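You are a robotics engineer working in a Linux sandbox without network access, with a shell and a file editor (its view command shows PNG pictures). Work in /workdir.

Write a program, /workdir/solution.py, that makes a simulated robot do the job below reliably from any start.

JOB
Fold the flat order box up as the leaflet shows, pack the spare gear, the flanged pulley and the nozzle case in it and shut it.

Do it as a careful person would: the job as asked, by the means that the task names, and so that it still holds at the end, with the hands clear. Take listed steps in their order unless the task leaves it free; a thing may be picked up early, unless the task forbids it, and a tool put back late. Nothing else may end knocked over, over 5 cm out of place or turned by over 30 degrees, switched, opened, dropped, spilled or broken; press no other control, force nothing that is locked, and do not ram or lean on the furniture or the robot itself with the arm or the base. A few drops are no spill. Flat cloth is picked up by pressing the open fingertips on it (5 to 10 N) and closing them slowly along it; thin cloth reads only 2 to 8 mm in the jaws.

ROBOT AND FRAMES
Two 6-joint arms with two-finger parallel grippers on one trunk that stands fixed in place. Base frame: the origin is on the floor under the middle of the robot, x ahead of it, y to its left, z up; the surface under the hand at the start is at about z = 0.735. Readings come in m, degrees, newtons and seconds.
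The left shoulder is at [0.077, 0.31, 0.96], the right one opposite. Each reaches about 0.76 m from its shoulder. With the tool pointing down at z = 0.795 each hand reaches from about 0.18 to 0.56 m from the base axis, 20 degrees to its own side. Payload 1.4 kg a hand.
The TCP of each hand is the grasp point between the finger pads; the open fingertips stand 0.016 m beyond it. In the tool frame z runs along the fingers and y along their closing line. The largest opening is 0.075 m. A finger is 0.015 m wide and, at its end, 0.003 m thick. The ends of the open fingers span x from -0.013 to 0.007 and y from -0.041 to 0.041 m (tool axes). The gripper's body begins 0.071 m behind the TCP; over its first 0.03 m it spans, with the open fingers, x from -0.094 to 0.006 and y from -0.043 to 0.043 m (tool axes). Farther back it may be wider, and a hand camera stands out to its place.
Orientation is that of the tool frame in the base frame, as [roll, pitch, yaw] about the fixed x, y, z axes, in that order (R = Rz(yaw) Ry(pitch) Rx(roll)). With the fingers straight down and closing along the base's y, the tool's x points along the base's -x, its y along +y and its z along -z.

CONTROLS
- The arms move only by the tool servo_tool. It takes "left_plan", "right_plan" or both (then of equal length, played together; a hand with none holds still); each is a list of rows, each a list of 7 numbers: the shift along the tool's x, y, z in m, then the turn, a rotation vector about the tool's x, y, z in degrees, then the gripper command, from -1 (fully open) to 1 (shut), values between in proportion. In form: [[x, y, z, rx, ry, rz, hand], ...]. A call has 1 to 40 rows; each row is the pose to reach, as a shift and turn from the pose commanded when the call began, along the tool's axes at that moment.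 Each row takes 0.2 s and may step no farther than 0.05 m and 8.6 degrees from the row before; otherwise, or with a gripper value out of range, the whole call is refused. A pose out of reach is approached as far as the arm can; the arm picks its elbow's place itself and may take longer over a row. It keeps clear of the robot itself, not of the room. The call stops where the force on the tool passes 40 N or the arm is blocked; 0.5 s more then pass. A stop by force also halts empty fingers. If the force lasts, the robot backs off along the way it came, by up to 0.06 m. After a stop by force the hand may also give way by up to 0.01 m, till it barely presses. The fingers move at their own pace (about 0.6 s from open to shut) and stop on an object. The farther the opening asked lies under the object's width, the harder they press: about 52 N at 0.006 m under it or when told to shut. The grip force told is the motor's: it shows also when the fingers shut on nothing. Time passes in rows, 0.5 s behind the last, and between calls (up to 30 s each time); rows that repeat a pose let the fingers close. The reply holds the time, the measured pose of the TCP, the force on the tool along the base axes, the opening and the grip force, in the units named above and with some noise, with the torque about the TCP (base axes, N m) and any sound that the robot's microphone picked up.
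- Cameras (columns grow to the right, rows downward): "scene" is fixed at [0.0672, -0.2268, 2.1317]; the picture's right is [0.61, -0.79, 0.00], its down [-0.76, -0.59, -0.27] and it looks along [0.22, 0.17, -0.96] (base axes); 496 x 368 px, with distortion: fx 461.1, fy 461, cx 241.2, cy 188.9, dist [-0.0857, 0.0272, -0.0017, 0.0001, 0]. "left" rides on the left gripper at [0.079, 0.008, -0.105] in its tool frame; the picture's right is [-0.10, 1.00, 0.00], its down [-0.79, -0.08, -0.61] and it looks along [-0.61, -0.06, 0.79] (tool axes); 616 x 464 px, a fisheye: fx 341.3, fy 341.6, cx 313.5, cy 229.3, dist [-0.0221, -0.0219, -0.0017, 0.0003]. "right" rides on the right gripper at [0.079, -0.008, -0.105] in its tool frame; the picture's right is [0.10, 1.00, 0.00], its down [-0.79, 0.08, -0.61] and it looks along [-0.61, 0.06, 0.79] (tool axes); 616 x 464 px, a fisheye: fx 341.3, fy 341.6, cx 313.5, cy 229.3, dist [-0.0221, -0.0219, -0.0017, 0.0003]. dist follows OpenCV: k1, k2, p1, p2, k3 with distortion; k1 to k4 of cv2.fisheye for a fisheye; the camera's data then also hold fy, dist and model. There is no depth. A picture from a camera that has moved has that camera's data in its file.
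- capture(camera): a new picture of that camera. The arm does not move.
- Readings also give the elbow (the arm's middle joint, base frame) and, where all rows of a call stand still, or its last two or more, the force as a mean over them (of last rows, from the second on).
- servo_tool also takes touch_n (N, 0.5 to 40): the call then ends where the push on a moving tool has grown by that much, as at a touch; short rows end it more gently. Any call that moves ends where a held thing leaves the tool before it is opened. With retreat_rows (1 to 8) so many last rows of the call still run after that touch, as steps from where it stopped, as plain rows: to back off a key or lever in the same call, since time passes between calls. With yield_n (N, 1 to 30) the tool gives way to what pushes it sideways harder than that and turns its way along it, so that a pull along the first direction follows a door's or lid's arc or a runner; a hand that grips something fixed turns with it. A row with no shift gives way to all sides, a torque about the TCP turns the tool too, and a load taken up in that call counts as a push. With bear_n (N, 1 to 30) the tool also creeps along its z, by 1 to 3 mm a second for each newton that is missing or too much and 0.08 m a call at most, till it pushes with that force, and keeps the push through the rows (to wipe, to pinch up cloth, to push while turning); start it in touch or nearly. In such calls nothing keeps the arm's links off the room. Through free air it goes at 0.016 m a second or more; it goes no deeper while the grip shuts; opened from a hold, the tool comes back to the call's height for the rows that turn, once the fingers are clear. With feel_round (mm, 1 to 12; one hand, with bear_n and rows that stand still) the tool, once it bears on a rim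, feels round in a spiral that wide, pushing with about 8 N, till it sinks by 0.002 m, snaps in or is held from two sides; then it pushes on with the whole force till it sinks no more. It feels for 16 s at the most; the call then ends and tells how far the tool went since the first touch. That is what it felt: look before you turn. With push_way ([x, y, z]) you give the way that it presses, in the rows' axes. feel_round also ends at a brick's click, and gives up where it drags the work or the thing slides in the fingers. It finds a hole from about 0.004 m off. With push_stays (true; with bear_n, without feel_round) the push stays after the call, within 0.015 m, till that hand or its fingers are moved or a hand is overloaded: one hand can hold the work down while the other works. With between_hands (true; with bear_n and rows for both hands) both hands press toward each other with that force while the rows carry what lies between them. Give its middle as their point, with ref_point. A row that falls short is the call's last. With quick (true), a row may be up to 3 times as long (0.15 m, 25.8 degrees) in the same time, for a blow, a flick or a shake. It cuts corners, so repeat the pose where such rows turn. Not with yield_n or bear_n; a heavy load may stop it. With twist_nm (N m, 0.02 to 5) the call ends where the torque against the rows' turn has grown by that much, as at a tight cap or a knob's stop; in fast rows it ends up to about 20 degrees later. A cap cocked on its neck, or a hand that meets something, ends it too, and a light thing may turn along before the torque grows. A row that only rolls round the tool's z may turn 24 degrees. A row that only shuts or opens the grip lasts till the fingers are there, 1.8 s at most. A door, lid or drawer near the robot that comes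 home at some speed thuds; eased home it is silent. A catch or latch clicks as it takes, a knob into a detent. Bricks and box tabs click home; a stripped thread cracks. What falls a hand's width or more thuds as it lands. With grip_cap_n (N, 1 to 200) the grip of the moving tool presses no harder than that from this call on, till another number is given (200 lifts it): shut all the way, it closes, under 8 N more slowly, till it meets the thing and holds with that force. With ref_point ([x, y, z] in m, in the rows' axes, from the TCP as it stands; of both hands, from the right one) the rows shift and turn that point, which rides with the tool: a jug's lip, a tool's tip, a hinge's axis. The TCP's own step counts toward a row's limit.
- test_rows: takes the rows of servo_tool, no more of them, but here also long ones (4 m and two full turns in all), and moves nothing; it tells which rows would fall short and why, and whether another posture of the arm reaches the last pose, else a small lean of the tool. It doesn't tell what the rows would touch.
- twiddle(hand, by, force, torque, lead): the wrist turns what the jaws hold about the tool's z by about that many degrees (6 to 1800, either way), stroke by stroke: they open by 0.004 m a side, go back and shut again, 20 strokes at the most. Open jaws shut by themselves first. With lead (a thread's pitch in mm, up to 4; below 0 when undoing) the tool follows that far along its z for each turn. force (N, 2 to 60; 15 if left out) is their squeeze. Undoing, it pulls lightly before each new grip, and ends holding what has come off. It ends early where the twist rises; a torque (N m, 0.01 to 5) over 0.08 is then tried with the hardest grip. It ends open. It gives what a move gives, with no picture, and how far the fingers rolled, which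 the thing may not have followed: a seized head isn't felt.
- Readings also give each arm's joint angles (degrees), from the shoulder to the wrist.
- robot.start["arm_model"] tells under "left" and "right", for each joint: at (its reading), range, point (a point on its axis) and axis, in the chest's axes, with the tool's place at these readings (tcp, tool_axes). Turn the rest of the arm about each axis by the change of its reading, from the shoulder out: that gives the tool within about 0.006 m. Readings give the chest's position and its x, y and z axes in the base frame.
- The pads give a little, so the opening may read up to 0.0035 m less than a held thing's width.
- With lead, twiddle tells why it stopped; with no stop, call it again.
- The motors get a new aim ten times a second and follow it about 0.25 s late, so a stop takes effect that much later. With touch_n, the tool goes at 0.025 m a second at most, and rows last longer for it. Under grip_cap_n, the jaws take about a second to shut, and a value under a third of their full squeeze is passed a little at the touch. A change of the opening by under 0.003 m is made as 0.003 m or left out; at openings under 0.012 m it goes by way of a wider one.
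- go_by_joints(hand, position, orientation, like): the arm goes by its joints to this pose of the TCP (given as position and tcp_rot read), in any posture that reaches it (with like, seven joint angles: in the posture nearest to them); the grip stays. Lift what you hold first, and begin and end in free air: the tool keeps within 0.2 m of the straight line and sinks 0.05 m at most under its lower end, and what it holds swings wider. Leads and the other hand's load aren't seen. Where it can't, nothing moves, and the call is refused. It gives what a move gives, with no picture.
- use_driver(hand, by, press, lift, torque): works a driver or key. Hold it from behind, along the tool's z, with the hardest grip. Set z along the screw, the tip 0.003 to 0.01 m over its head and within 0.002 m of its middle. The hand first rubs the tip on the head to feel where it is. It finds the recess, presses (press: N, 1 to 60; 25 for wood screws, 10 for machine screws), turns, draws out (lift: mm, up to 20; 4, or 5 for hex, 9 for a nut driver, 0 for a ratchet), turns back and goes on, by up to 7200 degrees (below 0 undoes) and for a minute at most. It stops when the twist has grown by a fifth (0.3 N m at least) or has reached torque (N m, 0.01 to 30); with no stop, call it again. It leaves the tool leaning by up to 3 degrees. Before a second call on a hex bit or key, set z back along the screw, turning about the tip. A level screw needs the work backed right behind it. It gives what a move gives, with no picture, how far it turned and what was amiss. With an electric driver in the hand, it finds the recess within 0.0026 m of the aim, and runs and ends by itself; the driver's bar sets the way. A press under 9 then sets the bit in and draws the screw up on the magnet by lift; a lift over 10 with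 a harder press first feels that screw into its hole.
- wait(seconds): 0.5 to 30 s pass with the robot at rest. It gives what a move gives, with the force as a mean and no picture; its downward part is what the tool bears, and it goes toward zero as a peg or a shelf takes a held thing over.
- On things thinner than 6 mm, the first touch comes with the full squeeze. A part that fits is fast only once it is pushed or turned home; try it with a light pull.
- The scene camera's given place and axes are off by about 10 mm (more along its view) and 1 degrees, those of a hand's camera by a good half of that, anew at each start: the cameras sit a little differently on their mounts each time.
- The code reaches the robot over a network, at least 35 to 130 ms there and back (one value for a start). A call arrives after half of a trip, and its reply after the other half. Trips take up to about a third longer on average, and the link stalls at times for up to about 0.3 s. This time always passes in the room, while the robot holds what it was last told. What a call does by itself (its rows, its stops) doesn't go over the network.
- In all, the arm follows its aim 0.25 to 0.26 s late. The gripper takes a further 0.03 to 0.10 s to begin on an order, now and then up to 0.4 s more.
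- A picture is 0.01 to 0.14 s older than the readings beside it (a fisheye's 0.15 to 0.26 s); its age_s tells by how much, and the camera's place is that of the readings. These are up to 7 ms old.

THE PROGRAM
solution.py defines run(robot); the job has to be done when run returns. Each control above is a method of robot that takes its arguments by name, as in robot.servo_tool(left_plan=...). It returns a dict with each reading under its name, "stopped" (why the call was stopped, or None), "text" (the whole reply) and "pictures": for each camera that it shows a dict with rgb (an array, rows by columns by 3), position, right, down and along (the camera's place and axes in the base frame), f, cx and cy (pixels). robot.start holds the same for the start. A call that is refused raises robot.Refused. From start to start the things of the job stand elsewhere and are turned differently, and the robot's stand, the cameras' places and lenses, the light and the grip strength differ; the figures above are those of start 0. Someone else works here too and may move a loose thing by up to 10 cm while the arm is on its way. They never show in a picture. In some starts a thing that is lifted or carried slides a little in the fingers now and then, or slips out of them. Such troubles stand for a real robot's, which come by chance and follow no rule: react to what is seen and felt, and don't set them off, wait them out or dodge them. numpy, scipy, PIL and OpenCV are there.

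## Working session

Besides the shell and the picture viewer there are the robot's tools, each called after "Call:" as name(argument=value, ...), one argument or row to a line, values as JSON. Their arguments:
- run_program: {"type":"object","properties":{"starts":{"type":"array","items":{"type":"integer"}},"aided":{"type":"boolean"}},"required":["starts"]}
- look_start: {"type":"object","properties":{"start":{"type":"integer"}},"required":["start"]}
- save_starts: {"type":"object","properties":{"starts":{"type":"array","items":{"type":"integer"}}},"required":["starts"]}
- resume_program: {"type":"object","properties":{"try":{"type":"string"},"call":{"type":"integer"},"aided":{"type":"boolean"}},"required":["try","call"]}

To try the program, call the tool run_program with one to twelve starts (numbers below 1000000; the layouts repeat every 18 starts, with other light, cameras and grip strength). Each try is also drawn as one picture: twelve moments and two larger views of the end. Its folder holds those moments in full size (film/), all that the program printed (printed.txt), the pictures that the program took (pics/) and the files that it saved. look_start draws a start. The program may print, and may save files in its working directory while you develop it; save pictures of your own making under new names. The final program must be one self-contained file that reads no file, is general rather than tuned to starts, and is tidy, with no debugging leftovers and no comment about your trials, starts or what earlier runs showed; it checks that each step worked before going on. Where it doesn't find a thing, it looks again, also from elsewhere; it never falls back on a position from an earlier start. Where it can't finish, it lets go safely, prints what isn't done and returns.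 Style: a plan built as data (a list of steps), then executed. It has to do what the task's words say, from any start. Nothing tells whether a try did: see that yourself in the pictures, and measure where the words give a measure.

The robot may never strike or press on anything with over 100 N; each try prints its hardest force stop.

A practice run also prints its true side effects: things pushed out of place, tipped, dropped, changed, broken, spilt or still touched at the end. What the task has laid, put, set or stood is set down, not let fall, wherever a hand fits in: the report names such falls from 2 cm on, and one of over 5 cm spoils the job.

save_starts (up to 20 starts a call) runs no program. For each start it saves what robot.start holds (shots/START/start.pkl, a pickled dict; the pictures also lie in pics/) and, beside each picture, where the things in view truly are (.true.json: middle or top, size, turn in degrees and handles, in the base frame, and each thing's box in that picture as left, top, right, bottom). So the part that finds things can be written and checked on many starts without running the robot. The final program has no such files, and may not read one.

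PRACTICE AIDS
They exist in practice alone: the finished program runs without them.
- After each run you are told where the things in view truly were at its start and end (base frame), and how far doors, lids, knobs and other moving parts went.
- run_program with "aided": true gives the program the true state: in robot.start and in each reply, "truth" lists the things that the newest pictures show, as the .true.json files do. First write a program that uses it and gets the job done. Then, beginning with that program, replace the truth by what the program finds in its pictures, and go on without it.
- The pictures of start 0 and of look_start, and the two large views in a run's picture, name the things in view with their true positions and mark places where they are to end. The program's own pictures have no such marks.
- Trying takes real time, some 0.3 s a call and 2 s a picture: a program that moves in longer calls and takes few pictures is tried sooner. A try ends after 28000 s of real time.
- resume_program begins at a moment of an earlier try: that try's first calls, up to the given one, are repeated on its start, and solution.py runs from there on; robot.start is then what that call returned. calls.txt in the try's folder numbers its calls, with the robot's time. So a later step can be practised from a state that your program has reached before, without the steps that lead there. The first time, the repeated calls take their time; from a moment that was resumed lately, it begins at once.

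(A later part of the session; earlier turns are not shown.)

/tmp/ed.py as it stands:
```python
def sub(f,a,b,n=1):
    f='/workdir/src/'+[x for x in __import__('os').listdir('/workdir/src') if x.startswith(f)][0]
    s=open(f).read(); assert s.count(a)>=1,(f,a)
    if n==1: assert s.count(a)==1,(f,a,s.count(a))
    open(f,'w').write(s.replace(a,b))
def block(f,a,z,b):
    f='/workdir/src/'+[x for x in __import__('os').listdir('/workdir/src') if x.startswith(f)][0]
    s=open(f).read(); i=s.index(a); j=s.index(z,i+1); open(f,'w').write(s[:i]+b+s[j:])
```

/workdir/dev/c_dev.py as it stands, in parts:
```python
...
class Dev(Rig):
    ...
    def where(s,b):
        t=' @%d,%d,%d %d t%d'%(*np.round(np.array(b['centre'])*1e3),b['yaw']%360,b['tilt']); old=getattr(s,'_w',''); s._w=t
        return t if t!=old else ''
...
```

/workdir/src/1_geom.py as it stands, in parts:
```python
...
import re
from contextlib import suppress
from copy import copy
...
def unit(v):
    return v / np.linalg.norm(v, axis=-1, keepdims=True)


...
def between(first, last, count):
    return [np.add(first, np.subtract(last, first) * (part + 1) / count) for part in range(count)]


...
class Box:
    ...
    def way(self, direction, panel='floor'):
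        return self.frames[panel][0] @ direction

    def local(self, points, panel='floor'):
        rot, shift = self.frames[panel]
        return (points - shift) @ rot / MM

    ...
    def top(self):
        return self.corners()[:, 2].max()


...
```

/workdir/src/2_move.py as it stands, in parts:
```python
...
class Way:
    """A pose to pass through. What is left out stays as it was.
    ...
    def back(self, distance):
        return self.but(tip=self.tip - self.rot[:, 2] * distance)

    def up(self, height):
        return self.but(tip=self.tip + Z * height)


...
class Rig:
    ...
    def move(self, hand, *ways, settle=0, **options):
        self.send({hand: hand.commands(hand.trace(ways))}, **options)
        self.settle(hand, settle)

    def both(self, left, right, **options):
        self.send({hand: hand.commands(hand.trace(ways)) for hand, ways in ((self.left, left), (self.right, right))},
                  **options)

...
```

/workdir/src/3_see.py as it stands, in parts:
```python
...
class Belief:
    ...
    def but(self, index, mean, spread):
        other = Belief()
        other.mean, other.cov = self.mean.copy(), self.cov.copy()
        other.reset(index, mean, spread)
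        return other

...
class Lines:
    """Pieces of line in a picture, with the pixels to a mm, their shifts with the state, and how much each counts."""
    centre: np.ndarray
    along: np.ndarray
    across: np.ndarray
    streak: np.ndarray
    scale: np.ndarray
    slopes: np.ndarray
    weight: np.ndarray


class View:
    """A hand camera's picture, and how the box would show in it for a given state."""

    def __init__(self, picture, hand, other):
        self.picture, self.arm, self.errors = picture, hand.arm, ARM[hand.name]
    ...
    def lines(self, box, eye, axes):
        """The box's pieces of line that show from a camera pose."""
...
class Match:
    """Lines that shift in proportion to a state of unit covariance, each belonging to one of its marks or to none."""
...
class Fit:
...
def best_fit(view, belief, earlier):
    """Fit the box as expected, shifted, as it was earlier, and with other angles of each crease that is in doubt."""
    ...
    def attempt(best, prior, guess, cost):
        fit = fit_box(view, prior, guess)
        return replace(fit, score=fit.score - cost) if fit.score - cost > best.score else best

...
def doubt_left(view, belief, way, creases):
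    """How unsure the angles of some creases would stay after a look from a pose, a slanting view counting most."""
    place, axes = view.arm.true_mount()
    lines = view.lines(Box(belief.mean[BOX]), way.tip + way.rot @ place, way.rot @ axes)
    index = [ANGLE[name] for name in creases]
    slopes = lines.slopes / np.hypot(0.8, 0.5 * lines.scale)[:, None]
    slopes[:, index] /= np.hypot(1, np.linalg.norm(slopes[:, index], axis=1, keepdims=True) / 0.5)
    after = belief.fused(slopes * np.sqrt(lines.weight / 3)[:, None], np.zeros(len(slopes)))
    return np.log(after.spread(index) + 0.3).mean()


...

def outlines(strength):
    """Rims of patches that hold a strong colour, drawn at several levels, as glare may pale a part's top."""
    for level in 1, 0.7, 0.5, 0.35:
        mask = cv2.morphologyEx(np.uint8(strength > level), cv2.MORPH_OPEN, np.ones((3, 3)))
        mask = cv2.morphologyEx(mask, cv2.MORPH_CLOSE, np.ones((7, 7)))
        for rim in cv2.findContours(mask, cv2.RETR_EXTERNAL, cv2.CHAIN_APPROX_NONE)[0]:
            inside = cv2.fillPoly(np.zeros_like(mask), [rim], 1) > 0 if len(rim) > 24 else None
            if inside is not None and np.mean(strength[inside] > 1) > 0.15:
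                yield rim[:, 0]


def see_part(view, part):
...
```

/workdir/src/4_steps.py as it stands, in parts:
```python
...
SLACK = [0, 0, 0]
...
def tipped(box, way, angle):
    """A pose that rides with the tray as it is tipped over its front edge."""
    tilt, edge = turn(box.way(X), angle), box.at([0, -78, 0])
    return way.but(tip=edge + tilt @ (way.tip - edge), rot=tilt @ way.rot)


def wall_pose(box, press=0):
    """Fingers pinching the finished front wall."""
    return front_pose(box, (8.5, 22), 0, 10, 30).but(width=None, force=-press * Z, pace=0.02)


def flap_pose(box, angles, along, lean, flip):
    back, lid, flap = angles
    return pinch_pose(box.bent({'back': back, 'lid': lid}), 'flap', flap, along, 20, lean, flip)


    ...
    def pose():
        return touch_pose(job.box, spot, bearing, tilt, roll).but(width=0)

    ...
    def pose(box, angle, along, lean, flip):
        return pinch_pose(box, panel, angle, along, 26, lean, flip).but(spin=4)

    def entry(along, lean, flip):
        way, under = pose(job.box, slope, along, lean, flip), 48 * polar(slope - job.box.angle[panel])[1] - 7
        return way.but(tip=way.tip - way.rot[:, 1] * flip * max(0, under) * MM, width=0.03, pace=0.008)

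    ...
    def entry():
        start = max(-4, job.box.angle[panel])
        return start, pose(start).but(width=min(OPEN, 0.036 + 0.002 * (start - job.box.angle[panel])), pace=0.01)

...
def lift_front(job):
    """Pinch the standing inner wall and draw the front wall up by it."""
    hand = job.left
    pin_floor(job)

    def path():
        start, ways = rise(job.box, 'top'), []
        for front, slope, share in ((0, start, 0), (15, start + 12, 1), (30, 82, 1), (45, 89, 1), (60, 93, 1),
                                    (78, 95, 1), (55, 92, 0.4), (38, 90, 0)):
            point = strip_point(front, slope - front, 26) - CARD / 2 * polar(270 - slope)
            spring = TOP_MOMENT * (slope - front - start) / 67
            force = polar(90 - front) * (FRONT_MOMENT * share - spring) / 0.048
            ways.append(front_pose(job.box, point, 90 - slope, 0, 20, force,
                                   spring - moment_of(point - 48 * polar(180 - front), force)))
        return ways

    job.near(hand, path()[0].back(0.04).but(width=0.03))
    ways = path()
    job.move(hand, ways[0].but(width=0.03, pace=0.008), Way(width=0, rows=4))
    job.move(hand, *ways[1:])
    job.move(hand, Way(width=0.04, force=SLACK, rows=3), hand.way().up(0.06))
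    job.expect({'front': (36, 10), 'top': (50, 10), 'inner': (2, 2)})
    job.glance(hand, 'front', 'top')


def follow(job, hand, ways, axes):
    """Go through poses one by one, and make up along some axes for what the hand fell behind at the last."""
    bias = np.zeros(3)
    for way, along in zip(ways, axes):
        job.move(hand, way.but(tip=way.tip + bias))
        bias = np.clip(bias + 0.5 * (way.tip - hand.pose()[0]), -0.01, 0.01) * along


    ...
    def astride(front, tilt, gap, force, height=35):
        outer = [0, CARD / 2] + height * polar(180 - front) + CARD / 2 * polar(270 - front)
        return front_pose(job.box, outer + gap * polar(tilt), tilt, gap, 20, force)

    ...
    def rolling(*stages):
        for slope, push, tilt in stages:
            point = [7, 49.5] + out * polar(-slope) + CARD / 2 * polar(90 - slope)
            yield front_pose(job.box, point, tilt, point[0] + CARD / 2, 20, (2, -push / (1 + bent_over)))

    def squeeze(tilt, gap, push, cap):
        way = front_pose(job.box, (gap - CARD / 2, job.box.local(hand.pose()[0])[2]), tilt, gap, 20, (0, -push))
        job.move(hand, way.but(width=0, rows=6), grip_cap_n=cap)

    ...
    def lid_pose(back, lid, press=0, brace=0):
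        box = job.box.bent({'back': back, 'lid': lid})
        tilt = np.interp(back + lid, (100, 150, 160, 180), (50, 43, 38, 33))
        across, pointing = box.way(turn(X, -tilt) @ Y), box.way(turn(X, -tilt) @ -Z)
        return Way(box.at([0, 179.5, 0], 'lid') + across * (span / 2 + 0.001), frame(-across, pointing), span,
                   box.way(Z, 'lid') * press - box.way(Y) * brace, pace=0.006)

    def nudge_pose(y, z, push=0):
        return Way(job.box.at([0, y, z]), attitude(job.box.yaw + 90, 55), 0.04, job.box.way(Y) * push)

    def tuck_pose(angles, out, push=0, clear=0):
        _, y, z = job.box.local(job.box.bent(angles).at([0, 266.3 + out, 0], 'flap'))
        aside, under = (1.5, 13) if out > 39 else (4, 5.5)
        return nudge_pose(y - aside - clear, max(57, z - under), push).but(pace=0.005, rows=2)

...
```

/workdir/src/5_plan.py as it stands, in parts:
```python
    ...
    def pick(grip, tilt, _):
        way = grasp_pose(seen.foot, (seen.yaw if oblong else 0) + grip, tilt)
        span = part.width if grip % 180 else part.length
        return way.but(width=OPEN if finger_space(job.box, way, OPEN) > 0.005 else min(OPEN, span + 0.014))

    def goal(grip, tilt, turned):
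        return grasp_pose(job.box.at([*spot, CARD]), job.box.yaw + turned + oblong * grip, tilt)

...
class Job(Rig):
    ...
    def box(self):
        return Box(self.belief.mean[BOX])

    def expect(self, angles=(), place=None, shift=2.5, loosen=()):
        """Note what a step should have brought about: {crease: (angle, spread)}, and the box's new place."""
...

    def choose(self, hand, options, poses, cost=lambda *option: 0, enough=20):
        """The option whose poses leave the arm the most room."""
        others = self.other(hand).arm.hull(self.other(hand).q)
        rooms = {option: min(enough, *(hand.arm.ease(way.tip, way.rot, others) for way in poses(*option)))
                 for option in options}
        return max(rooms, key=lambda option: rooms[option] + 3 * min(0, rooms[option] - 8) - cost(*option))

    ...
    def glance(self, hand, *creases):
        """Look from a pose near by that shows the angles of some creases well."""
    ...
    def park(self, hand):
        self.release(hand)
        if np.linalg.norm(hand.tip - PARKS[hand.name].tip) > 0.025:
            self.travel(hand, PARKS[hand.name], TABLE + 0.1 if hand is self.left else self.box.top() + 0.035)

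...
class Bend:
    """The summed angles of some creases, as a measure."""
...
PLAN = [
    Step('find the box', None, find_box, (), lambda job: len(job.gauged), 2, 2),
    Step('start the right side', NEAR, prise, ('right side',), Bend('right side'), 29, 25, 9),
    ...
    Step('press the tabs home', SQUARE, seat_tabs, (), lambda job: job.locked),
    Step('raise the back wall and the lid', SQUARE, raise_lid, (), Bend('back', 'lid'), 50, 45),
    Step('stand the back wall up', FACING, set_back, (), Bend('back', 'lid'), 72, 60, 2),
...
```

```bash
cd /workdir; sed -n 330,640p src/4_steps.py; cat src/z_dev.py; cat b.py
```

```text
    for way, along in zip(ways, axes):
        job.move(hand, way.but(tip=way.tip + bias))
        bias = np.clip(bias + 0.5 * (way.tip - hand.pose()[0]), -0.01, 0.01) * along


def roll_front(job):
    """Stand the front wall up and roll the inner wall over the ears with one finger, then squeeze the two together.

    An inner wall that is already bent far over gives the finger no hold: then the other finger stands the wall up.
    Ears that were dragged along hold the inner wall up: then it is let up a little, so that they spring back.
    """
    hand, out = job.left, 38
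    pin_floor(job)
    if rise(job.box, 'top') > 60:
        job.expect({'front': (45, 10), 'top': (45, 5), 'inner': (35, 15), 'right front ear': (84, 4),
                    'left front ear': (84, 4)})
        job.glance(hand, 'inner', 'front')
    bent_over = rise(job.box, 'top') > 70

    def astride(front, tilt, gap, force, height=35):
        outer = [0, CARD / 2] + height * polar(180 - front) + CARD / 2 * polar(270 - front)
        return front_pose(job.box, outer + gap * polar(tilt), tilt, gap, 20, force)

    def by_inner_wall(front, curl):
        for now, bent in (front - 3, curl - 8), (front + 11, curl + 10), (62, 70), (72, 82), (82, 90):
            point = strip_point(now, bent, out) - [1.25 * (1 + polar(now + bent)[1]), 0]
            levers = point - [0, CARD / 2] - 51 * polar(177 - now), point
            moments = 0.14 * np.clip((bent - curl) / 45, 0, 1), FRONT_MOMENT * max(0, now - front) / 55
            force = np.linalg.solve([[moment_of(lever, axis) for axis in np.eye(2)] for lever in levers], moments)
            yield front_pose(job.box, point, 0, 48, 20, force)

    def by_outer_wall(front, _):
        yield front_pose(job.box, (62 - 50 * polar(front)[0], 35 * polar(front)[1]), 0, 75, 20)
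        for now, tilt, gap in (front, 0, 75), (70, 0, 75), (90, 0, 75), (90, 30, 75), (90, 30, 46), (90, 8, 46):
            yield astride(now, tilt, gap, (6 * (now - front) / (90 - front), 0))

    def rising():
        return list((by_outer_wall if bent_over else by_inner_wall)(job.box.angle['front'], rise(job.box, 'top')))

    def rolling(*stages):
        for slope, push, tilt in stages:
            point = [7, 49.5] + out * polar(-slope) + CARD / 2 * polar(90 - slope)
            yield front_pose(job.box, point, tilt, point[0] + CARD / 2, 20, (2, -push / (1 + bent_over)))

    def squeeze(tilt, gap, push, cap):
        way = front_pose(job.box, (gap - CARD / 2, job.box.local(hand.pose()[0])[2]), tilt, gap, 20, (0, -push))
        job.move(hand, way.but(width=0, rows=6), grip_cap_n=cap)

    job.near(hand, rising()[0].up(0.04 + 0.03 * bent_over))
    first, *ways = *rising(), *rolling(*((5, 5, 0), (15, 8, 0), (30, 9, 0))[2 * bent_over:])
    job.move(hand, first.but(pace=0.015), settle=1)
    follow(job, hand, ways, [0] * len(ways) if bent_over else [1] * 3 + [Z] * len(ways))
    for _ in range(2):
        if job.box.local(hand.pose()[0])[2] > 39:
            job.move(hand, astride(90, 3, 41, (6, -4), 39), astride(90, 24, 43, (7, 0), 39), Way(rows=3))
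            follow(job, hand, [astride(90, 8, 42, (6, -3), 39), *rolling((15, 6, 0), (30, 8, 0))], [0, Z, Z])
    follow(job, hand, rolling((45, 7, -2), (60, 5, -4)), [Z, Z])
    for tilt in -4, 2, 6:
        squeeze(tilt, 13, 2, 200)
        if hand.gap < 0.011:
            break
    squeeze(-3, 10, 16, 11)
    job.move(hand, Way(width=0.03, force=SLACK, rows=3), hand.way().up(0.08), grip_cap_n=200)
    job.expect({'front': (89, 8), 'top': (82, 5), 'inner': (95, 12), 'right side': (88, 3), 'left side': (88, 3),
                'right front ear': (89, 4), 'left front ear': (89, 4)})
    job.glance(hand, 'front', 'inner')


def seat_tabs(job):
    """Press on the top of the front wall until its tabs click into the floor."""
    hand = job.right
    job.park(job.left)
    job.release(hand)

    def pose(*option):
        return touch_pose(job.box, (0, -72, 52), *option).but(width=0)

    option = job.choose(hand, product((0, 180), (0, 10, 20), (-90, 90)), lambda *o: [pose(*o), pose(*o).up(0.04)],
                        cost=lambda bearing, tilt, roll: 0.3 * tilt)
    job.near(hand, pose(*option).up(0.02))
    if job.box.angle['front'] < 80:
        return
    job.move(hand, pose(*option).up(0.008), settle=2)
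    job.move(hand, pose(*option).but(pace=0.004), Way(force=-15 * Z, rows=5), Way(force=-25 * Z, rows=4), Way(rows=2))
    job.move(hand, Way(force=SLACK), pose(*option).up(0.04))
    job.locked = job.clicks >= 2
    if job.locked:
        job.expect({'front': (89.5, 0.5), 'top': (90, 0.5), 'inner': (89, 0.5)})
    else:
        job.expect(loosen={'front': 10, 'inner': 10})
        job.glance(hand, 'front', 'inner')


# ---------------------------------------------------------------- the lid

def lid_angles(box):
    return np.array([box.angle[name] for name in ('back', 'lid', 'flap')])


def behind_lid(box, way):
    """A pose drawn back so far that the hand can come down to it behind the standing lid."""
    rear = box.local(box.corners())[:, 1].max() - box.local(way.tip)[1]
    return way.but(tip=way.tip + box.way(Y) * max(0.075, rear * MM + 0.03 + way.width / 2) + Z * 0.04)


def raise_lid(job):
    """Tip the tray to get the lid off the table, pinch the flap and set the creases of the back wall and the lid."""
    left, right, tip = job.left, job.right, 32
    path = ((92, 4, -6), (0, -1.5, 2)), ((23, 74, -14), (0, -1, -6)), ((45, 36, 0), SLACK)
    job.park(right)
    take_wall(job)
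    box = job.box
    option = job.choose(right, product((0, 25, 50), (-45, -30, -15, 0), (1, -1)),
                        lambda *o: [tipped(box, flap_pose(box, (0, 0, 15), *o), tip).back(0.04)]
                        + [flap_pose(box, angles, *o) for angles, _ in path],
                        cost=lambda along, lean, flip: 0.1 * abs(lean))
    entry = tipped(box, flap_pose(box, (0, 0, 12), *option), tip - 2).but(width=0.07, pace=0.01)
    job.travel(right, entry.back(0.045), TABLE + 0.085)
    job.move(left, tipped(box, wall_pose(box), tip).but(spin=4), settle=1)
    job.move(right, entry, Way(width=0, rows=4))
    parts = np.linspace(0, 1, 8)
    job.both([tipped(box, wall_pose(box, 5 * part ** 2), tip * (1 - part)) for part in parts],
             [tipped(box, flap_pose(box, (45 * part, 0, 12 * (1 - part)), *option), (tip - 2) * (1 - part))
              .but(spin=9, pace=0.04) for part in parts])
    now = (45, 0, 0)
    for angles, force in path:
        job.move(right, *[flap_pose(box, step, *option).but(force=push) for step, push in
                          zip(between(now, angles, 5), between(right.force[:3], box.way(force), 5))])
        now = angles
    job.move(right, Way(width=0.04, rows=3), right.way().up(0.05))
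    job.expect({'back': (32, 8), 'lid': (35, 8), 'flap': (0, 5)})
    job.glance(right, 'back', 'lid')


def set_back(job):
    """Push the back wall upright from behind, so that it stays standing steeper."""
    hand = job.right
    take_wall(job)

    def pose(back, lid, tilt, press=0):
        box = job.box.bent({'back': back, 'lid': lid})
        return Way(box.at([0, 133, -1], 'lid'), attitude(box.yaw - 90, tilt, 90), 0,
                   box.way(np.r_[0, polar(back + 100)]) * press, pace=0.006)

    job.near(hand, behind_lid(job.box, pose(*lid_angles(job.box)[:2], 58)), within=0.02)
    behind, (back, lid, _) = job.box.way(Y), lid_angles(job.box)
    ways = [pose(back + (92 - back) * part, lid + 8 * part, 58 - 8 * part, 5 * part) for part in np.linspace(0, 1, 6)]
    job.move(hand, Way(ways[0].tip + behind * 0.012), settle=1)
    job.both([Way(rows=4), Way(force=behind * 4 - 8 * Z, rows=8)], ways + [Way(rows=6)])
    job.both([Way(force=-8 * Z, rows=4)], [way.but(force=SLACK, pace=0.012) for way in ways[:1:-1]]
             + [behind_lid(job.box, ways[0]).but(pace=0.02)])
    job.expect({'back': (45, 8), 'lid': (lid + 3, 6), 'right back ear': (86, 2), 'left back ear': (86, 2)})
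    job.glance(hand, 'back', 'lid')


def fold_wing(job, panel):
    """Pinch a wing of the standing lid from above, lean the lid back from the other arm, and roll the wing over."""
    hand = job.right
    take_wall(job)

    def pose(angle, lean, flip, slope=73):
        box = job.box.bent({'back': min(job.box.angle['back'], slope - job.box.angle['lid'])})
        axis = box.hinge(panel)[3]
        upward = np.sign(axis @ box.way(Y, 'lid'))
        way = pinch_pose(box, panel, angle, 34 * upward, 28, 0, flip)
        closing = way.rot[:, 1]
        return way.but(rot=frame(closing, turn(closing * flip, lean * upward) @ (-axis * upward)), spin=8)

    def entry(*option):
        return pose(job.box.angle[panel], *option, slope=180).but(width=0.06, pace=0.01)

    option = job.choose(hand, product((0, 8, 15), (1, -1)),
                        lambda *o: [entry(*o).back(0.06), entry(*o)] + [pose(a, *o) for a in range(8, 159, 25)],
                        cost=lambda lean, flip: -0.2 * lean, enough=15)
    job.near(hand, entry(*option).back(0.045), within=0.02)
    job.move(hand, entry(*option), Way(width=0, rows=4))
    job.move(hand, *[pose(angle, *option) for angle in np.linspace(job.box.angle[panel], 158, 13)])
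    job.move(hand, *[pose(angle, *option) for angle in np.linspace(158, 93, 6)], Way(width=0.015, rows=3),
             pose(93, *option).up(0.06))
    job.expect({panel: (78, 12)}, loosen={'back': 3, 'lid': 3})
    job.glance(hand, panel)


def nip_wing(job, panel):
    """Push a wing flat against the lid and nip the two together, so that it stays folded past square."""
    hand = job.right
    take_wall(job)

    def path():
        hinge, flat, normal, _ = job.box.hinge(panel)
        up = job.box.way(Y, 'lid')
        return [Way(hinge + (up * 35 + flat * (out + 5.5) + normal * (high - gap / 2)) * MM,
                    frame(np.cross(up, flat), -up), gap * MM, -push * flat, pace=0.006, rows=2)
                for out, high, gap, push in ((20, 29, 46, 0), (4, 29, 46, 0.5), (-8, 28, 46, 1.7), (-22, 26, 44, 2.6),
                                             (-24, 24, 25, 2.6), (-24, 14, 15, 1.5), (-24, 3, 0, 0))]

    job.near(hand, path()[0].back(0.045), within=0.02)
    ways = path()
    job.move(hand, ways[0].but(pace=0.01), *ways[1:], Way(rows=6))
    job.move(hand, *[way.but(force=SLACK, pace=0.008) for way in ways[-2::-1]], Way(ways[0].tip + Z * 0.055))
    job.expect({panel: (93, 8)}, loosen={'back': 3, 'lid': 3})
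    job.glance(hand, panel)


def fold_flap(job):
    """Pinch the flap and bend it over while the lid leans back."""
    hand, path = job.right, (((23, 19, 116), 2.5), ((35, 33, 54), 0))
    take_wall(job)

    def entry(*option):
        return flap_pose(job.box, lid_angles(job.box), *option).but(width=0.06, pace=0.01)

    option = job.choose(hand, product((-25, 0), (-55, -45, -30), (1, -1)),
                        lambda *o: [entry(*o).back(0.04), flap_pose(job.box, path[0][0], *o),
                                    flap_pose(job.box, path[1][0], *o).back(0.04)],
                        cost=lambda along, lean, flip: 0.1 * abs(lean) + 0.05 * abs(along), enough=15)
    job.near(hand, entry(*option).but(tip=entry(*option).tip + job.box.way(Y, 'flap') * 0.04), within=0.02)
    box, now = job.box, lid_angles(job.box)
    job.move(hand, entry(*option), Way(width=0, rows=4))
    for angles, pull in path:
        job.move(hand, *[flap_pose(box, step, *option).but(force=force) for step, force in zip(
            between(now, angles, 7), between(hand.force[:3], box.way(np.r_[0, polar(42)]) * pull, 7))])
        now = angles
    job.move(hand, Way(width=0.05, rows=4), hand.way().back(0.05), hand.way().back(0.06).up(0.04))
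    job.expect({'flap': (54, 10), 'back': (31, 5), 'lid': (34, 6)})
    job.glance(hand, 'lid', 'flap')


def shut_lid(job):
    """The right hand lowers the lid and braces the back wall while the left tucks the flap in."""
    left, right, span = job.left, job.right, 0.07

    def lid_pose(back, lid, press=0, brace=0):
        box = job.box.bent({'back': back, 'lid': lid})
        tilt = np.interp(back + lid, (100, 150, 160, 180), (50, 43, 38, 33))
        across, pointing = box.way(turn(X, -tilt) @ Y), box.way(turn(X, -tilt) @ -Z)
        return Way(box.at([0, 179.5, 0], 'lid') + across * (span / 2 + 0.001), frame(-across, pointing), span,
                   box.way(Z, 'lid') * press - box.way(Y) * brace, pace=0.006)

    def nudge_pose(y, z, push=0):
        return Way(job.box.at([0, y, z]), attitude(job.box.yaw + 90, 55), 0.04, job.box.way(Y) * push)

    def tuck_pose(angles, out, push=0, clear=0):
        _, y, z = job.box.local(job.box.bent(angles).at([0, 266.3 + out, 0], 'flap'))
        aside, under = (1.5, 13) if out > 39 else (4, 5.5)
        return nudge_pose(y - aside - clear, max(57, z - under), push).but(pace=0.005, rows=2)

    job.release(left)
    job.near(left, nudge_pose(-105, 45), height=TABLE + 0.085)
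    job.move(left, nudge_pose(-95, 32), nudge_pose(-81, 32).but(pace=0.005))
    job.near(right, behind_lid(job.box, lid_pose(*lid_angles(job.box)[:2])), height=TABLE + 0.15, within=0.02)
    behind, (back, lid, flap) = job.box.way(Y), lid_angles(job.box)
    job.move(right, Way(lid_pose(back, lid).tip + behind * 0.015), settle=1)
    job.move(right, *[lid_pose(back + (89 - back) * part, lid + (59 - lid) * part ** 2, 2.7 * part)
                      for part in np.linspace(0, 1, 5)])
    job.move(left, nudge_pose(-125, 40), nudge_pose(-140, 80))
    job.expect({'back': (87, 3), 'lid': (66, 6), 'right back ear': (89, 1), 'left back ear': (89, 1)}, shift=4)
    job.look(left)
    job.move(left, tuck_pose({}, 39.2, clear=12).but(pace=0.015), settle=1)
    for angle, push in (flap + 10, 1.5), (90, 3), (115, 3.5), (135, 5), (105, 1), (65, 0):
        job.both([tuck_pose({'flap': angle}, 39.2, push)], [lid_pose(89, 59, 3 + push / 2, push).but(rows=2)])
    job.move(left, tuck_pose({'flap': 65}, 39.2, clear=15), tuck_pose({'flap': 68}, 26, clear=25).but(pace=0.015))
    job.expect({'flap': (72, 8)}, loosen={'back': 2, 'lid': 4})
    job.look(left)
    ahead = 0.55 * (job.box.angle['back'] + job.box.angle['lid'] - 148)
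    job.move(left, tuck_pose({}, 26, clear=8), settle=1)
    for angle, push in (90, 2), (110, 4):
        job.both([tuck_pose({'flap': angle}, 26, push)], [lid_pose(89, 60, 3, push).but(rows=2)])
    for lid, angle, press in (74, 108, 4), (79, 105, 5), (82, 104, 5.5):
        job.both([tuck_pose({'back': 86, 'lid': lid + 3, 'flap': angle}, 25, 3.5)],
                 [lid_pose(89, lid - ahead, press, 3.5).but(rows=3)])
    job.both([nudge_pose(-90, 62).but(pace=0.008)], [lid_pose(89, 82 - ahead, 5).but(rows=3)])
    job.move(right, lid_pose(89, 83, 5).but(pace=0.003), Way(rows=2))
    job.both([nudge_pose(-130, 100)], [Way(force=SLACK), right.way().back(0.07)])
    job.park(right)
    job.expect({'back': (87, 5), 'lid': (91, 8), 'flap': (88, 5)})
    job.glance(left, 'back', 'lid')


def press_lid(job):
    """Press the lid's front edge down until it lies level with the walls."""
    hand = job.left
    job.park(job.right)

    def pose():
        return touch_pose(job.box, (0, -52, 51), 90, 20).but(width=0.05)

    job.near(hand, pose().up(0.045))
    job.move(hand, pose().up(0.025), settle=1)
    job.move(hand, pose().but(force=-2.5 * Z, pace=0.004), Way(rows=2))
    job.move(hand, pose().up(0.05).but(force=SLACK))
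    job.expect({'back': (88, 3), 'lid': (92, 5), 'flap': (88, 3)})
    job.glance(hand, 'lid', 'back')


# ================================================================ development harness
import pickle,time,traceback
np.set_printoptions(precision=1,suppress=True,linewidth=200)
NAMES={'front':'front wall','top':'wall top','inner':'inner wall','back':'back wall','flap':'lid flap','right wing':'right lid wing','left wing':'left lid wing'}
AB=dict(zip(CREASES,'f t i b l fl rs rfe rbe rw ls lfe lbe lw'.split()))
def truth_state(T):
    n=lambda k:'flat order box '+NAMES.get(k,k); b=T['flat order box']
    return np.r_[np.array(b['centre'][:2])*1e3,b['yaw']%360,[T[n(k)]['now'] if n(k) in T else 0 for k in CREASES]]
def fresh_truth(T,seen):
    t=truth_state(T); ok=np.r_[['flat order box' in seen]*3,['flat order box '+NAMES.get(k,k) in seen for k in CREASES]]
    P=[(k,m,np.array(T['flat order box '+NAMES.get(k,k)]['centre'])) for k,m in(('lid',(0,195.4,1.5)),('flap',(0,285.9,1.5)),('right wing',(106.3,195.3,1.5)),('left wing',(-106.3,195.3,1.5))) if 'flat order box '+NAMES.get(k,k) in seen]
    if P and max(p[2][2] for p in P)>0.75:
        from scipy.optimize import least_squares
        t0=t.copy(); t0[6]=t[6] if ok[6] else min(t[6],33) if t[7]<60 else 88
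        def res(x):
            u=t.copy(); u[6:8]=x; b=Box(u); return np.r_[np.concatenate([(b.at(m,k)-c)*1e3 for k,m,c in P]),(x-t0[6:8])*np.where(ok[6:8],0.5,0.1)]
        t[6:8]=least_squares(res,t0[6:8]).x; ok[6]=ok[7]=True
    return t,ok
I=lambda v:','.join('%d'%round(x) for x in v)
OPT=dict(dry=False,resume=None,verbose=False,stop=None)
class Count:
    def __init__(s,r): s.r=r; s.n=0; s.start=r.start; s.Refused=r.Refused
    def __getattr__(s,k):
        def f(**a):
            s.n+=1; r=getattr(s.r,k)(**a)
            if k=='capture' and JOB: JOB[0].note(r); JOB[0].shot=s.n; JOB[0].cap+=1
            return r
        return f
Base=Job; LAST=[]
Trouble.__init__=lambda s,m: LAST.append(m)
class Dev(Base):
    def __init__(s,robot):
        s.T={}; s.seen=[]; s.looks=[]; s.index=0; s.shown=None; s.shot=0; s.cap=0
        if not OPT['resume']:
            Base.__init__(s,robot); s.note(robot.start)
            if not OPT['dry']: pickle.dump({**robot.start,'pictures':{k:{**v,'rgb':None} for k,v in robot.start['pictures'].items()}},open('start.pkl','wb'))
            return
        d,H,bel,holds,robot.n=pickle.loads(OPT['resume']); s.locked=d['index']>13; s.set_down=set(); s.__dict__.update(d); s.robot=robot; s.reply=robot.start; s.hands={}; s.looks=[]; s.parts={k:v and Sighting(*v) for k,v in s._parts.items()}
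        for h in HANDS:
            x=s.hands[h]=Hand.__new__(Hand); x.__dict__.update(H[h][0]); x.arm=Arm.__new__(Arm); x.arm.__dict__.update(H[h][1])
        s.left,s.right=s.hands['left'],s.hands['right']; s.belief=Belief(); s.belief.__dict__.update(bel); s.holds={s.hands[h]:v for h,v in holds.items()}
        s.cap=2; s.call('wait',seconds=0.5)
        s.pictures={h:robot.capture(camera=h)['pictures'][h] for h in HANDS}; s.gauged=set(s.gauged)
    def mark(s,name):
        d={k:v for k,v in s.__dict__.items() if k not in('robot','hands','left','right','belief','holds','reply','looks','last','pictures','parts')}; d['parts']={}; d['_parts']={k:v and (v.foot,v.yaw) for k,v in s.parts.items()}
        H={h:({k:v for k,v in x.__dict__.items() if k!='arm'},x.arm.__dict__) for h,x in s.hands.items()}
        pickle.dump((d,H,s.belief.__dict__,{h.name:v for h,v in s.holds.items()},s.robot.n),open('ck_%s.pkl'%name,'wb'))
    def note(s,r):
        t=r.get('truth')
        if t:
            if isinstance(t,dict): t=t.get('things',t)
            s.seen=[x['name'] for x in t]
            for x in t: s.T[x['name']]=x
    def call(s,control,**k):
        Base.call(s,control,**k); r=s.reply; s.note(r)
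        odd=[l for l in r['text'].split('\n') if not l.startswith(('left_','right_','chest','time','left joints','right joints','stops so far'))]
        if odd: say('   !!',' | '.join(odd)[:200])
        for h in s.hands.values():
            if h.name+' hand out' in r['text']:
                tcp,rot,pts,_=h.arm.chain(h.q); say('   at q',I(h.q),'tip',I((tcp+rot@TIP)*1e3),'cam',I((tcp+rot@(TIP+BULK[0,:3]))*1e3),'wrist',I((tcp+rot@(TIP+WRIST))*1e3),I(pts[3]*1e3),'other',I(s.other(h).q))
    def changes(s):
        if 'flat order box' not in s.T: return ''
        t=truth_state(s.T); old=s.shown if s.shown is not None else t*0; out=''
        if np.abs(t-old)[:3].max()>1.5: out+='@%s '%I(t[:3]); old[:3]=t[:3]
        for i,k in enumerate(CREASES):
            if abs(t[3+i]-old[3+i])>1.5: out+='%s=%.0f '%(AB[k],t[3+i]); old[3+i]=t[3+i]
        s.shown=old; tl=s.T['flat order box']['tilt']
        return out+('t%d'%tl if tl>1 else '')
    def send(s,plans,**kw):
        try: Base.send(s,plans,**kw)
        finally:
            if not OPT['dry']:
                keep=None if s.shown is None else s.shown.copy()
                if not OPT['verbose']: s.shown=s.__dict__.get('vshown',keep)
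                for h in plans:
                    t=h.pose()[0]; b=s.box; (say if OPT['verbose'] else note)('    ',h.name[0],I(b.local(t)),'e',I(b.rot.T@(h.tip-t)*1e3),'F',I(b.rot.T@h.push()),'R',I(s.reply[h.name+'_ft_force']),'w%.0f'%(h.gap*1e3),s.changes())
                if not OPT['verbose']: s.vshown=None if s.shown is None else s.shown.copy(); s.shown=keep
    def choose(s,hand,options,poses,*a,**k):
        o=Base.choose(s,hand,options,poses,*a,**k); x=s.other(hand); room=min(hand.arm.ease(w.tip,w.rot,x.arm.hull(x.q)) for w in poses(*o))
        (say if OPT['dry'] or OPT['verbose'] or room<3 else note)('   #',hand.name,'%.0f'%room,I(o)); return o
    def recover(s,creases):
        say('  RECOVER',LAST[-1:],s.changes())
        if OPT.get('halt'): raise RuntimeError('halt')
        Base.recover(s,creases)
JOB=[]
_best,_part,_search=best_fit,see_part,search_box
def best_fit(view,belief,earlier):
    fit=_best(view,belief,earlier); s=JOB[0]; hand='left' if view.arm is s.left.arm else 'right'
    s.looks.append(dict(hand=hand,step=s.index,q={h:x.q for h,x in s.hands.items()},force={h:x.force for h,x in s.hands.items()},gap={h:x.gap for h,x in s.hands.items()},mean=belief.mean.copy(),cov=np.float32(belief.cov),earlier=earlier,after=fit.belief.mean.copy(),T=dict(s.T),seen=s.seen,n=s.shot,cap=s.cap))
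    m=fit.belief.mean[BOX]; sp=fit.belief.spread(BOX); out=' '.join('%s~%.0f'%(AB[k],m[3+i])+('(%.0f)'%sp[3+i] if sp[3+i]>2.5 else '') for i,k in enumerate(CREASES) if belief.spread(ANGLE[k])>3.5 or abs(m[3+i]-belief.mean[ANGLE[k]])>3)
    if 'flat order box' in s.T:
        t,ok=fresh_truth(s.T,s.seen); d=m-t; d[2]=wrap(d[2]); out+=' | '+s.changes()+' | E '+I(d[:3])+' '+' '.join('%s%+.0f'%(AB[k],d[3+i]) for i,k in enumerate(CREASES) if ok[3+i] and abs(d[3+i])>3)
    else: out+=' @'+I(m[:3])
    OPT['dry'] or say('  %s%d n%d .%d'%(hand[0],s.shot,fit.lines,fit.share*100),out); return fit
def see_part(view,part):
    r=_part(view,part); s=JOB[0]; name=[k for k in PARTS if PARTS[k] is part][0]; t=s.T.get(name)
    OPT['dry'] or say('  part',name[-6:],r and I(np.r_[r.foot*1e3,r.yaw%180]),t and I(np.r_[np.array(t['centre'][:2])*1e3,t['foot_top_z'][0]*1e3,t['yaw']%180,t['tilt']])); return r
LOG=open('log.txt','w')
FULL=open('full.txt','w')
def note(*a): print(*a,file=FULL,flush=True)
def say(*a): print(*a,file=LOG,flush=True); note(*a)
plain=perform
def perform(job,step,*before):
    if [x is step for x in PLAN].index(True)<job.first: return True
    job.first=0
    job.index=[x is step for x in PLAN].index(True); job.mark('%02d'%job.index); say('%02d %s (call %d, %ds)'%(job.index,step.name,job.robot.n,job.reply['time']),job.changes())
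    if job.index==OPT['stop']: raise RuntimeError('stop')
    return plain(job,step,*before)
def run(robot):
    JOB.clear(); job=Dev(Count(robot)); job.first=job.index; JOB.append(job)
    try:
        say('LEFT',[s.name for s in work(job,PLAN)][:1],job.changes())
    except Exception as e:
        say('TROUBLE',LAST[-1] if isinstance(e,Trouble) else str(e) if isinstance(e,RuntimeError) else ' '.join(l.strip() for l in traceback.format_exc().split('\n') if l.strip(' ~^'))[-420:],job.changes()); OPT['dry'] or robot.capture(camera='scene')
    pickle.dump(job.looks,open('looks.pkl','wb'))
# b.py [key=value ...] [resume=RUN:START:STEP] : build solution.py for development; "final" builds the plain program
import sys,glob,pickle
src=''.join(open(f).read() for f in sorted(glob.glob('/workdir/src/[0-9]_*.py')))
if sys.argv[1:]!=['final']:
    src+=open('/workdir/src/z_dev.py').read(); o={}
    for a in sys.argv[1:]:
        k,v=a.split('=',1)
        if k=='resume':
            r,s,m=v.split(':'); f=glob.glob('/workdir/runs/%03d_start%s/ck_%s.pkl'%(int(r),s or '*',m))[0]; o[k]=open(f,'rb').read(); print(f.split('/')[-2],'call',pickle.loads(o[k])[-1])
        elif k=='extra': src+=open(v).read()
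        else: o[k]=eval(v)
    src+='OPT.update(%r)\n'%o
open('/workdir/solution.py','w').write(src)
```

```bash
cd /workdir; cat > /tmp/e1.py <<'EOF'
exec(open('/tmp/ed.py').read())
sub('1','from contextlib import suppress','from contextlib import contextmanager, suppress')
sub('5',"lambda job: len(job.gauged), 2, 2),","lambda job: len(job.gauged), 2, 0, 2),")
sub('5',"Bend('back', 'lid'), 50, 45),","Bend('back', 'lid'), 42, 35),")
sub('5','''    def choose(self, hand, options,''','''    @contextmanager
    def bending(self, angles):
        """For moves that bend several creases: even if they are cut short, the creases may have got this far."""
        try:
            yield
        finally:
            self.expect(angles)

    def choose(self, hand, options,''')
sub('4','''    job.move(hand, *ways[1:])
    job.move(hand, Way(width=0.04, force=SLACK, rows=3), hand.way().up(0.06))
    job.expect({'front': (36, 10), 'top': (50, 10), 'inner': (2, 2)})
''','''    with job.bending({'front': (36, 10), 'top': (50, 10), 'inner': (2, 2)}):
        job.move(hand, *ways[1:])
        job.move(hand, Way(width=0.04, force=SLACK, rows=3), hand.way().up(0.06))
''')
block('4','''    follow(job, hand, ways, [0] * len(ways) if bent_over''','''    job.glance(hand, 'front', 'inner')''','''    with job.bending({'front': (89, 8), 'top': (82, 5), 'inner': (95, 12), 'right side': (88, 3), 'left side': (88, 3),
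                      'right front ear': (89, 4), 'left front ear': (89, 4)}):
        follow(job, hand, ways, [0] * len(ways) if bent_over else [1] * 3 + [Z] * len(ways))
        for _ in range(2):
            if job.box.local(hand.pose()[0])[2] > 39:
                job.move(hand, astride(90, 3, 41, (6, -4), 39), astride(90, 24, 43, (7, 0), 39), Way(rows=3))
                follow(job, hand, [astride(90, 8, 42, (6, -3), 39), *rolling((15, 6, 0), (30, 8, 0))], [0, Z, Z])
        follow(job, hand, rolling((45, 7, -2), (60, 5, -4)), [Z, Z])
        for tilt in -4, 2, 6:
            squeeze(tilt, 13, 2, 200)
            if hand.gap < 0.011:
                break
        squeeze(-3, 10, 16, 11)
        job.move(hand, Way(force=SLACK), Way(width=0.03, rows=3), hand.way().up(0.08), grip_cap_n=200)
''')
block('4','''    job.both([tipped(box, wall_pose(box, 5 * part ** 2)''','''    job.glance(right, 'back', 'lid')''','''    with job.bending({'back': (32, 8), 'lid': (35, 8), 'flap': (0, 5)}):
        job.both([tipped(box, wall_pose(box, 5 * part ** 2), tip * (1 - part)) for part in parts],
                 [tipped(box, flap_pose(box, (45 * part, 0, 12 * (1 - part)), *option), (tip - 2) * (1 - part))
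                  .but(spin=9, pace=0.04) for part in parts])
        now = (45, 0, 0)
        for angles, force in path:
            job.move(right, *[flap_pose(box, step, *option).but(force=push) for step, push in
                              zip(between(now, angles, 5), between(right.force[:3], box.way(force), 5))])
            now = angles
        job.move(right, Way(width=0.04, rows=3), right.way().up(0.05))
''')
block('4','''    for lid, angle, press in (74, 108, 4)''','''    job.glance(left, 'back', 'lid')''','''    with job.bending({'back': (87, 5), 'lid': (91, 8), 'flap': (88, 5)}):
        for lid, angle, press in (74, 108, 4), (79, 105, 5), (82, 104, 5.5):
            job.both([tuck_pose({'back': 86, 'lid': lid + 3, 'flap': angle}, 25, 3.5)],
                     [lid_pose(89, lid - ahead, press, 3.5).but(rows=3)])
        job.both([nudge_pose(-90, 62).but(pace=0.008)], [lid_pose(89, 82 - ahead, 5).but(rows=3)])
        job.move(right, lid_pose(89, 83, 5).but(pace=0.003), Way(rows=2))
        job.both([nudge_pose(-130, 100)], [Way(force=SLACK), right.way().back(0.07)])
        job.park(right)
''')
block('3','def outlines(strength):','def see_part','''def outlines(strength):
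    """Rims of patches that hold a strong colour, drawn at several levels, as glare may pale a part's top."""
    for level in 1, 0.7, 0.5, 0.35:
        mask = cv2.morphologyEx(np.uint8(strength > level), cv2.MORPH_OPEN, np.ones((3, 3)))
        mask = cv2.morphologyEx(mask, cv2.MORPH_CLOSE, np.ones((7, 7)))
        for rim in cv2.findContours(mask, cv2.RETR_EXTERNAL, cv2.CHAIN_APPROX_NONE)[0]:
            if len(rim) > 24 and np.mean(strength[cv2.fillPoly(np.zeros_like(mask), [rim], 1) > 0] > 1) > 0.15:
                yield rim[:, 0]


''')
EOF
python3 /tmp/e1.py; awk 'length>120{print FILENAME":"FNR": "$0}' src/[1-5]_*.py
```

```text
src/3_see.py:214:         overlap = np.maximum(0, 1 - np.abs(np.einsum('nmi,ni->nm', apart, unit(along + 1e-9))) / np.clip(2 * length, 8, 28))
src/3_see.py:276:             odds = np.exp(self.gains - 0.5 * ((self.marks - (self.slopes @ state)[:, None]) / width) ** 2) / (2.5 * width)
src/3_see.py:304:         match = Match(lines.slopes @ basis, marks + shifts[:, None], gains, np.hypot(0.8, 0.5 * lines.scale), lines.weight)
src/3_see.py:323:         return attempt(best, belief.but(doubts, angles, spread), belief.but(doubts, angles, np.where(narrow, 3.5, spread)),
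src/3_see.py:396:         tint = cv2.resize(cv2.GaussianBlur(window[..., 1], (0, 0), 0.6), None, fx=4, fy=4, interpolation=cv2.INTER_CUBIC)
src/4_steps.py:110:     job.move(hand, entry(*option), Way(width=0.008, rows=2), pose(box, slope, *option).but(width=0, rows=2), Way(rows=2))
src/5_plan.py:46:                         lambda *o: [way.up(lift) for lift in (0, 0.08) for way in (pick(*o), goal(*o))], cost, enough=12)
src/5_plan.py:166:         """A pose that points at a point from a distance, or from farther off if the hand needs that to clear the box."""
src/5_plan.py:202:                 fit = max(fit, best_fit(view, self.belief, self.earlier), key=lambda new: new.score + 8 * (new is not fit))
```

```bash
cd /workdir; cat > /tmp/e2.py <<'EOF'
exec(open('/tmp/ed.py').read())
sub('3',"""        overlap = np.maximum(0, 1 - np.abs(np.einsum('nmi,ni->nm', apart, unit(along + 1e-9))) / np.clip(2 * length, 8, 28))
""","""        lengthwise = np.abs(np.einsum('nmi,ni->nm', apart, unit(along + 1e-9)))
        overlap = np.maximum(0, 1 - lengthwise / np.clip(2 * length, 8, 28))
""")
sub('3',"""            odds = np.exp(self.gains - 0.5 * ((self.marks - (self.slopes @ state)[:, None]) / width) ** 2) / (2.5 * width)
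""","""            misses = (self.marks - (self.slopes @ state)[:, None]) / width
            odds = np.exp(self.gains - 0.5 * misses ** 2) / (2.5 * width)
""")
sub('3',"""        match = Match(lines.slopes @ basis, marks + shifts[:, None], gains, np.hypot(0.8, 0.5 * lines.scale), lines.weight)
""","""        match = Match(lines.slopes @ basis, marks + shifts[:, None], gains, lines.noise(), lines.weight)
""")
sub('3',"lines.slopes / np.hypot(0.8, 0.5 * lines.scale)[:, None]","lines.slopes / lines.noise()[:, None]")
sub('3',"""    weight: np.ndarray


class View:""","""    weight: np.ndarray

    def noise(self):
        return np.hypot(0.8, 0.5 * self.scale)


class View:""")
sub('3',"""        return attempt(best, belief.but(doubts, angles, spread), belief.but(doubts, angles, np.where(narrow, 3.5, spread)),
                       1 + np.minimum(0.5 * ((angles - expected) / spread) ** 2, 4).sum())
""","""        prior, guess = belief.but(doubts, angles, spread), belief.but(doubts, angles, np.where(narrow, 3.5, spread))
        return attempt(best, prior, guess, 1 + np.minimum(0.5 * ((angles - expected) / spread) ** 2, 4).sum())
""")
sub('3',"""        tint = cv2.resize(cv2.GaussianBlur(window[..., 1], (0, 0), 0.6), None, fx=4, fy=4, interpolation=cv2.INTER_CUBIC)
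""","""        tint = cv2.GaussianBlur(window[..., 1], (0, 0), 0.6)
        tint = cv2.resize(tint, None, fx=4, fy=4, interpolation=cv2.INTER_CUBIC)
""")
sub('4',"""    job.move(hand, entry(*option), Way(width=0.008, rows=2), pose(box, slope, *option).but(width=0, rows=2), Way(rows=2))
""","""    job.move(hand, entry(*option), Way(width=0.008, rows=2), pose(box, slope, *option).but(width=0, rows=2),
             Way(rows=2))
""")
sub('5',"""                        lambda *o: [way.up(lift) for lift in (0, 0.08) for way in (pick(*o), goal(*o))], cost, enough=12)
""","""                        lambda *o: [way.up(lift) for lift in (0, 0.08) for way in (pick(*o), goal(*o))],
                        cost, enough=12)
""")
sub('5','''"""A pose that points at a point from a distance, or from farther off if the hand needs that to clear the box."""''','''"""A pose that points at a point from a distance, or from as far off as the hand needs to clear the box."""''')
sub('5',"""                fit = max(fit, best_fit(view, self.belief, self.earlier), key=lambda new: new.score + 8 * (new is not fit))
""","""                unmoved = best_fit(view, self.belief, self.earlier)
                fit = unmoved if unmoved.score + 8 > fit.score else fit
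""")
EOF
python3 /tmp/e2.py; awk 'length>120{print FILENAME":"FNR": "$0}' src/[1-5]_*.py; python3 b.py verbose=0; time python3 dry.py 23 | tail -5; python3 -m pyflakes --version; python3 -c "import pycodestyle" ; cat lg.py; cat dry.py
```

```text
22 pack the flanged pulley  # left 12 60,30,180
23 pack the nozzle case  # left 24 180,15,0
24 stand the back wall up agai
25 shut the lid 
26 press the lid home  LEFT []
# lg.py RUN [START] [from-step[:to]] : compact log; without a step only tries, troubles and errors
import sys,glob,re
for d in sorted(glob.glob('/workdir/runs/%03d_start%s'%(int(sys.argv[1]),sys.argv[2] if len(sys.argv)>2 else '*'))):
    L=open(d+'/log.txt').read().split('\n')
    if len(sys.argv)>3:
        a,_,b=sys.argv[3].partition(':'); on=False
        for l in L:
            if l[:2].isdigit(): on=int(a)<=int(l[:2])<=int(b or a)
            if on: print(re.sub(r'(\s*\|)+',' |',l.strip())[:170])
        continue
    out=d.split('start')[-1]+':'
    for l in L:
        if l[:2].isdigit(): out+=' [%s]'%l[:2].lstrip('0'); step=int(l[:2])
        elif l.startswith('   at q') or 'hand out' in l: out+=' {%s}'%l.strip()[-110:]
        elif l.startswith(('LEFT','TROUBLE','  RECOVER')): out+=' <%s>'%l.strip()[:150 if l[0]=='T' else 70]
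        elif re.match(r'  [lr]\d',l):
            v=[x for x in re.findall(r'(\w+)~(-?\d+)',l.split('|')[0]) if not(step>11 and x[0] in('rfe','lfe','t','i') and step!=12)]; out+=''.join(' '+a+b for a,b in v[:3])+(',' if v else '')
            e=[x for x in re.findall(r' ([a-z]+[-+]\d+)',l.split('| E')[-1]) if '| E' in l and int(re.search(r'\d+',x).group())>(6 if step<13 or not re.match('rfe|lfe|t|i',x) else 25)]
            if e: out+=' !%s:%s'%(l.split()[0],''.join(e))
            sh=int(l.split()[2][1:])
            if sh<78 and int(l.split()[1][1:])>20: out+=' ?%s.%d'%(l.split()[0],sh)
    print(out)
import sys,pickle,json,os,numpy as np
os.makedirs('/tmp/dry',exist_ok=True); os.chdir('/tmp/dry')
N={'__name__':'__main__'}; exec(open('/workdir/solution.py').read(),N)
from scipy.spatial.transform import Rotation
S=int(sys.argv[1]) if len(sys.argv)>1 else 3
T={}; exec(open('/workdir/dev/tools.py').read(),T)
class Fake:
    class Refused(Exception): pass
    def __init__(s):
        s.start=pickle.load(open('/workdir/shots/%d/start.pkl'%S,'rb')); s.start['truth']=sum((json.load(open('/workdir/shots/%d/pics/000_%s.true.json'%(S,c)))['things'] for c in('scene','left','right')),[])
        s.r=dict(s.start); s.r['text']='time'; s.r.pop('truth'); s.arm={h:N['Arm'](s.start,h) for h in N['HANDS']}; s.n=0
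    def servo_tool(s,**k):
        s.r=dict(s.r); s.n+=1; near=99; bad=None; s.r['text']='time'
        for h in N['HANDS']:
            pl=k.get(h+'_plan')
            if not pl: continue
            p,R=N['read_pose'](s.r,h); q=np.array(s.r[h+'_joint angles'])[N['JOINTS']]
            for row in pl:
                o='left' if h=='right' else 'right'; ap=T['apart'](*sum(([q,0.04] if x==h else [np.array(s.r[o+'_joint angles'])[N['JOINTS']],s.r[o+'_gripper_width']] for x in('left','right')),[])); near=min(near,ap)
                row=np.array(row); p2=p+R@row[:3]; R2=R@N['from_vector'](row[3:6]); q,m=s.arm[h].solve(p2,R2,q)
                if m>1e-3 or (q<s.arm[h].low).any() or (q>s.arm[h].high).any(): bad=(h,(p2*1e3).round(),q.round())
            s.r[h+'_position']=p2; s.r[h+'_tcp_rot']=Rotation.from_matrix(R2).as_euler('xyz',degrees=True); s.r[h+'_joint angles']=np.insert(q,2,0); s.r[h+'_gripper_width']=max((0.043 if N['JOB'] and N["PLAN"][N["JOB"][0].index].action is N["pack"] else 0.009) if h=='left' else 0.003,(1-row[6])/2*0.075)
        if near<int(os.environ.get('AP',24)): N['say']('   ** call',s.n,'apart %d'%near)
        if bad: N['say']('   ** out of reach',*bad)
        return s.r
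    def capture(s,camera): return dict(s.r,pictures=s.start['pictures'])
    def wait(s,seconds): return s.r
    def go_by_joints(s,**k): return s.r
N['OPT'].update(dry=True,resume=None,verbose=False)
exec('''
def _best(view,belief,earlier):
    b=belief.but(BOX,belief.mean[BOX],0.7); n=BOX.start; b.reset(slice(0,n),b.mean[:n],np.r_[ERROR_SPREAD,ERROR_SPREAD]*0.1); return Fit(b,50,1,100)
def search_box(view,belief,swing): return Fit(belief.but(PLACE,truth_state(JOB[0].T)[:3] if swing>90 else belief.mean[PLACE],1))
def see_fingertips(view,belief,gap): return belief
def _part(view,part):
    s=JOB[0]; name=[k for k in PARTS if PARTS[k] is part][0]; t=s.T[name]
    if s.parts.get(name) and np.linalg.norm(s.left.tip[:2]-s.box.origin[:2])<0.1: return Sighting(s.box.origin,0)
    return Sighting(np.r_[t['centre'][:2],0.746],t['yaw'])
''',N)
LR=[]; _route=N['Hand'].route
def route(s,ways,height):
    r=_route(s,ways,height); LR.append((r,len(ways),height)); return r
N['Hand'].route=route
def watch(f):
    def g(job,hand,way,height,settle=0):
        b=job.box; LR.clear(); f(job,hand,way,height,settle); rows,n,hh=LR[-1]; worst={}
        for q,w,_ in rows:
            t,R=hand.arm.true_pose(q)
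            for k,d in T['clear'](b,t,R,max(float(w),0.001),8).items():
                if k[1]!='table': worst[k]=min(worst.get(k,99),d)
        if worst or n>1 or hh>height: N['say']('   ** travel',hand.name[0],'via' if n>1 else 'high' if hh>height else '',{'%s/%s'%k:round(d) for k,d in worst.items()})
    return g
N['Base'].travel=watch(N['Base'].travel)
if len(sys.argv)>2: exec(sys.argv[2],N)
old=N['seat_tabs']
def seat(job): job.clicks=2; old(job)
for st in N['PLAN']:
    if st.action is old: st.action=seat
r=Fake(); N['run'](r); print('dry run: calls',r.n)
out=''
for l in open('log.txt'): out+=('\n'+l.split('(')[0][:30] if l[0]!=' ' and l[0].isdigit() else ' '+l.strip())
print(out)
real	0m27.810s
user	0m34.898s
sys	0m0.335s
python3.13: No module named pyflakes
Traceback (most recent call last):
  File "<string>", line 1, in <module>
    import pycodestyle
ModuleNotFoundError: No module named 'pycodestyle'
```

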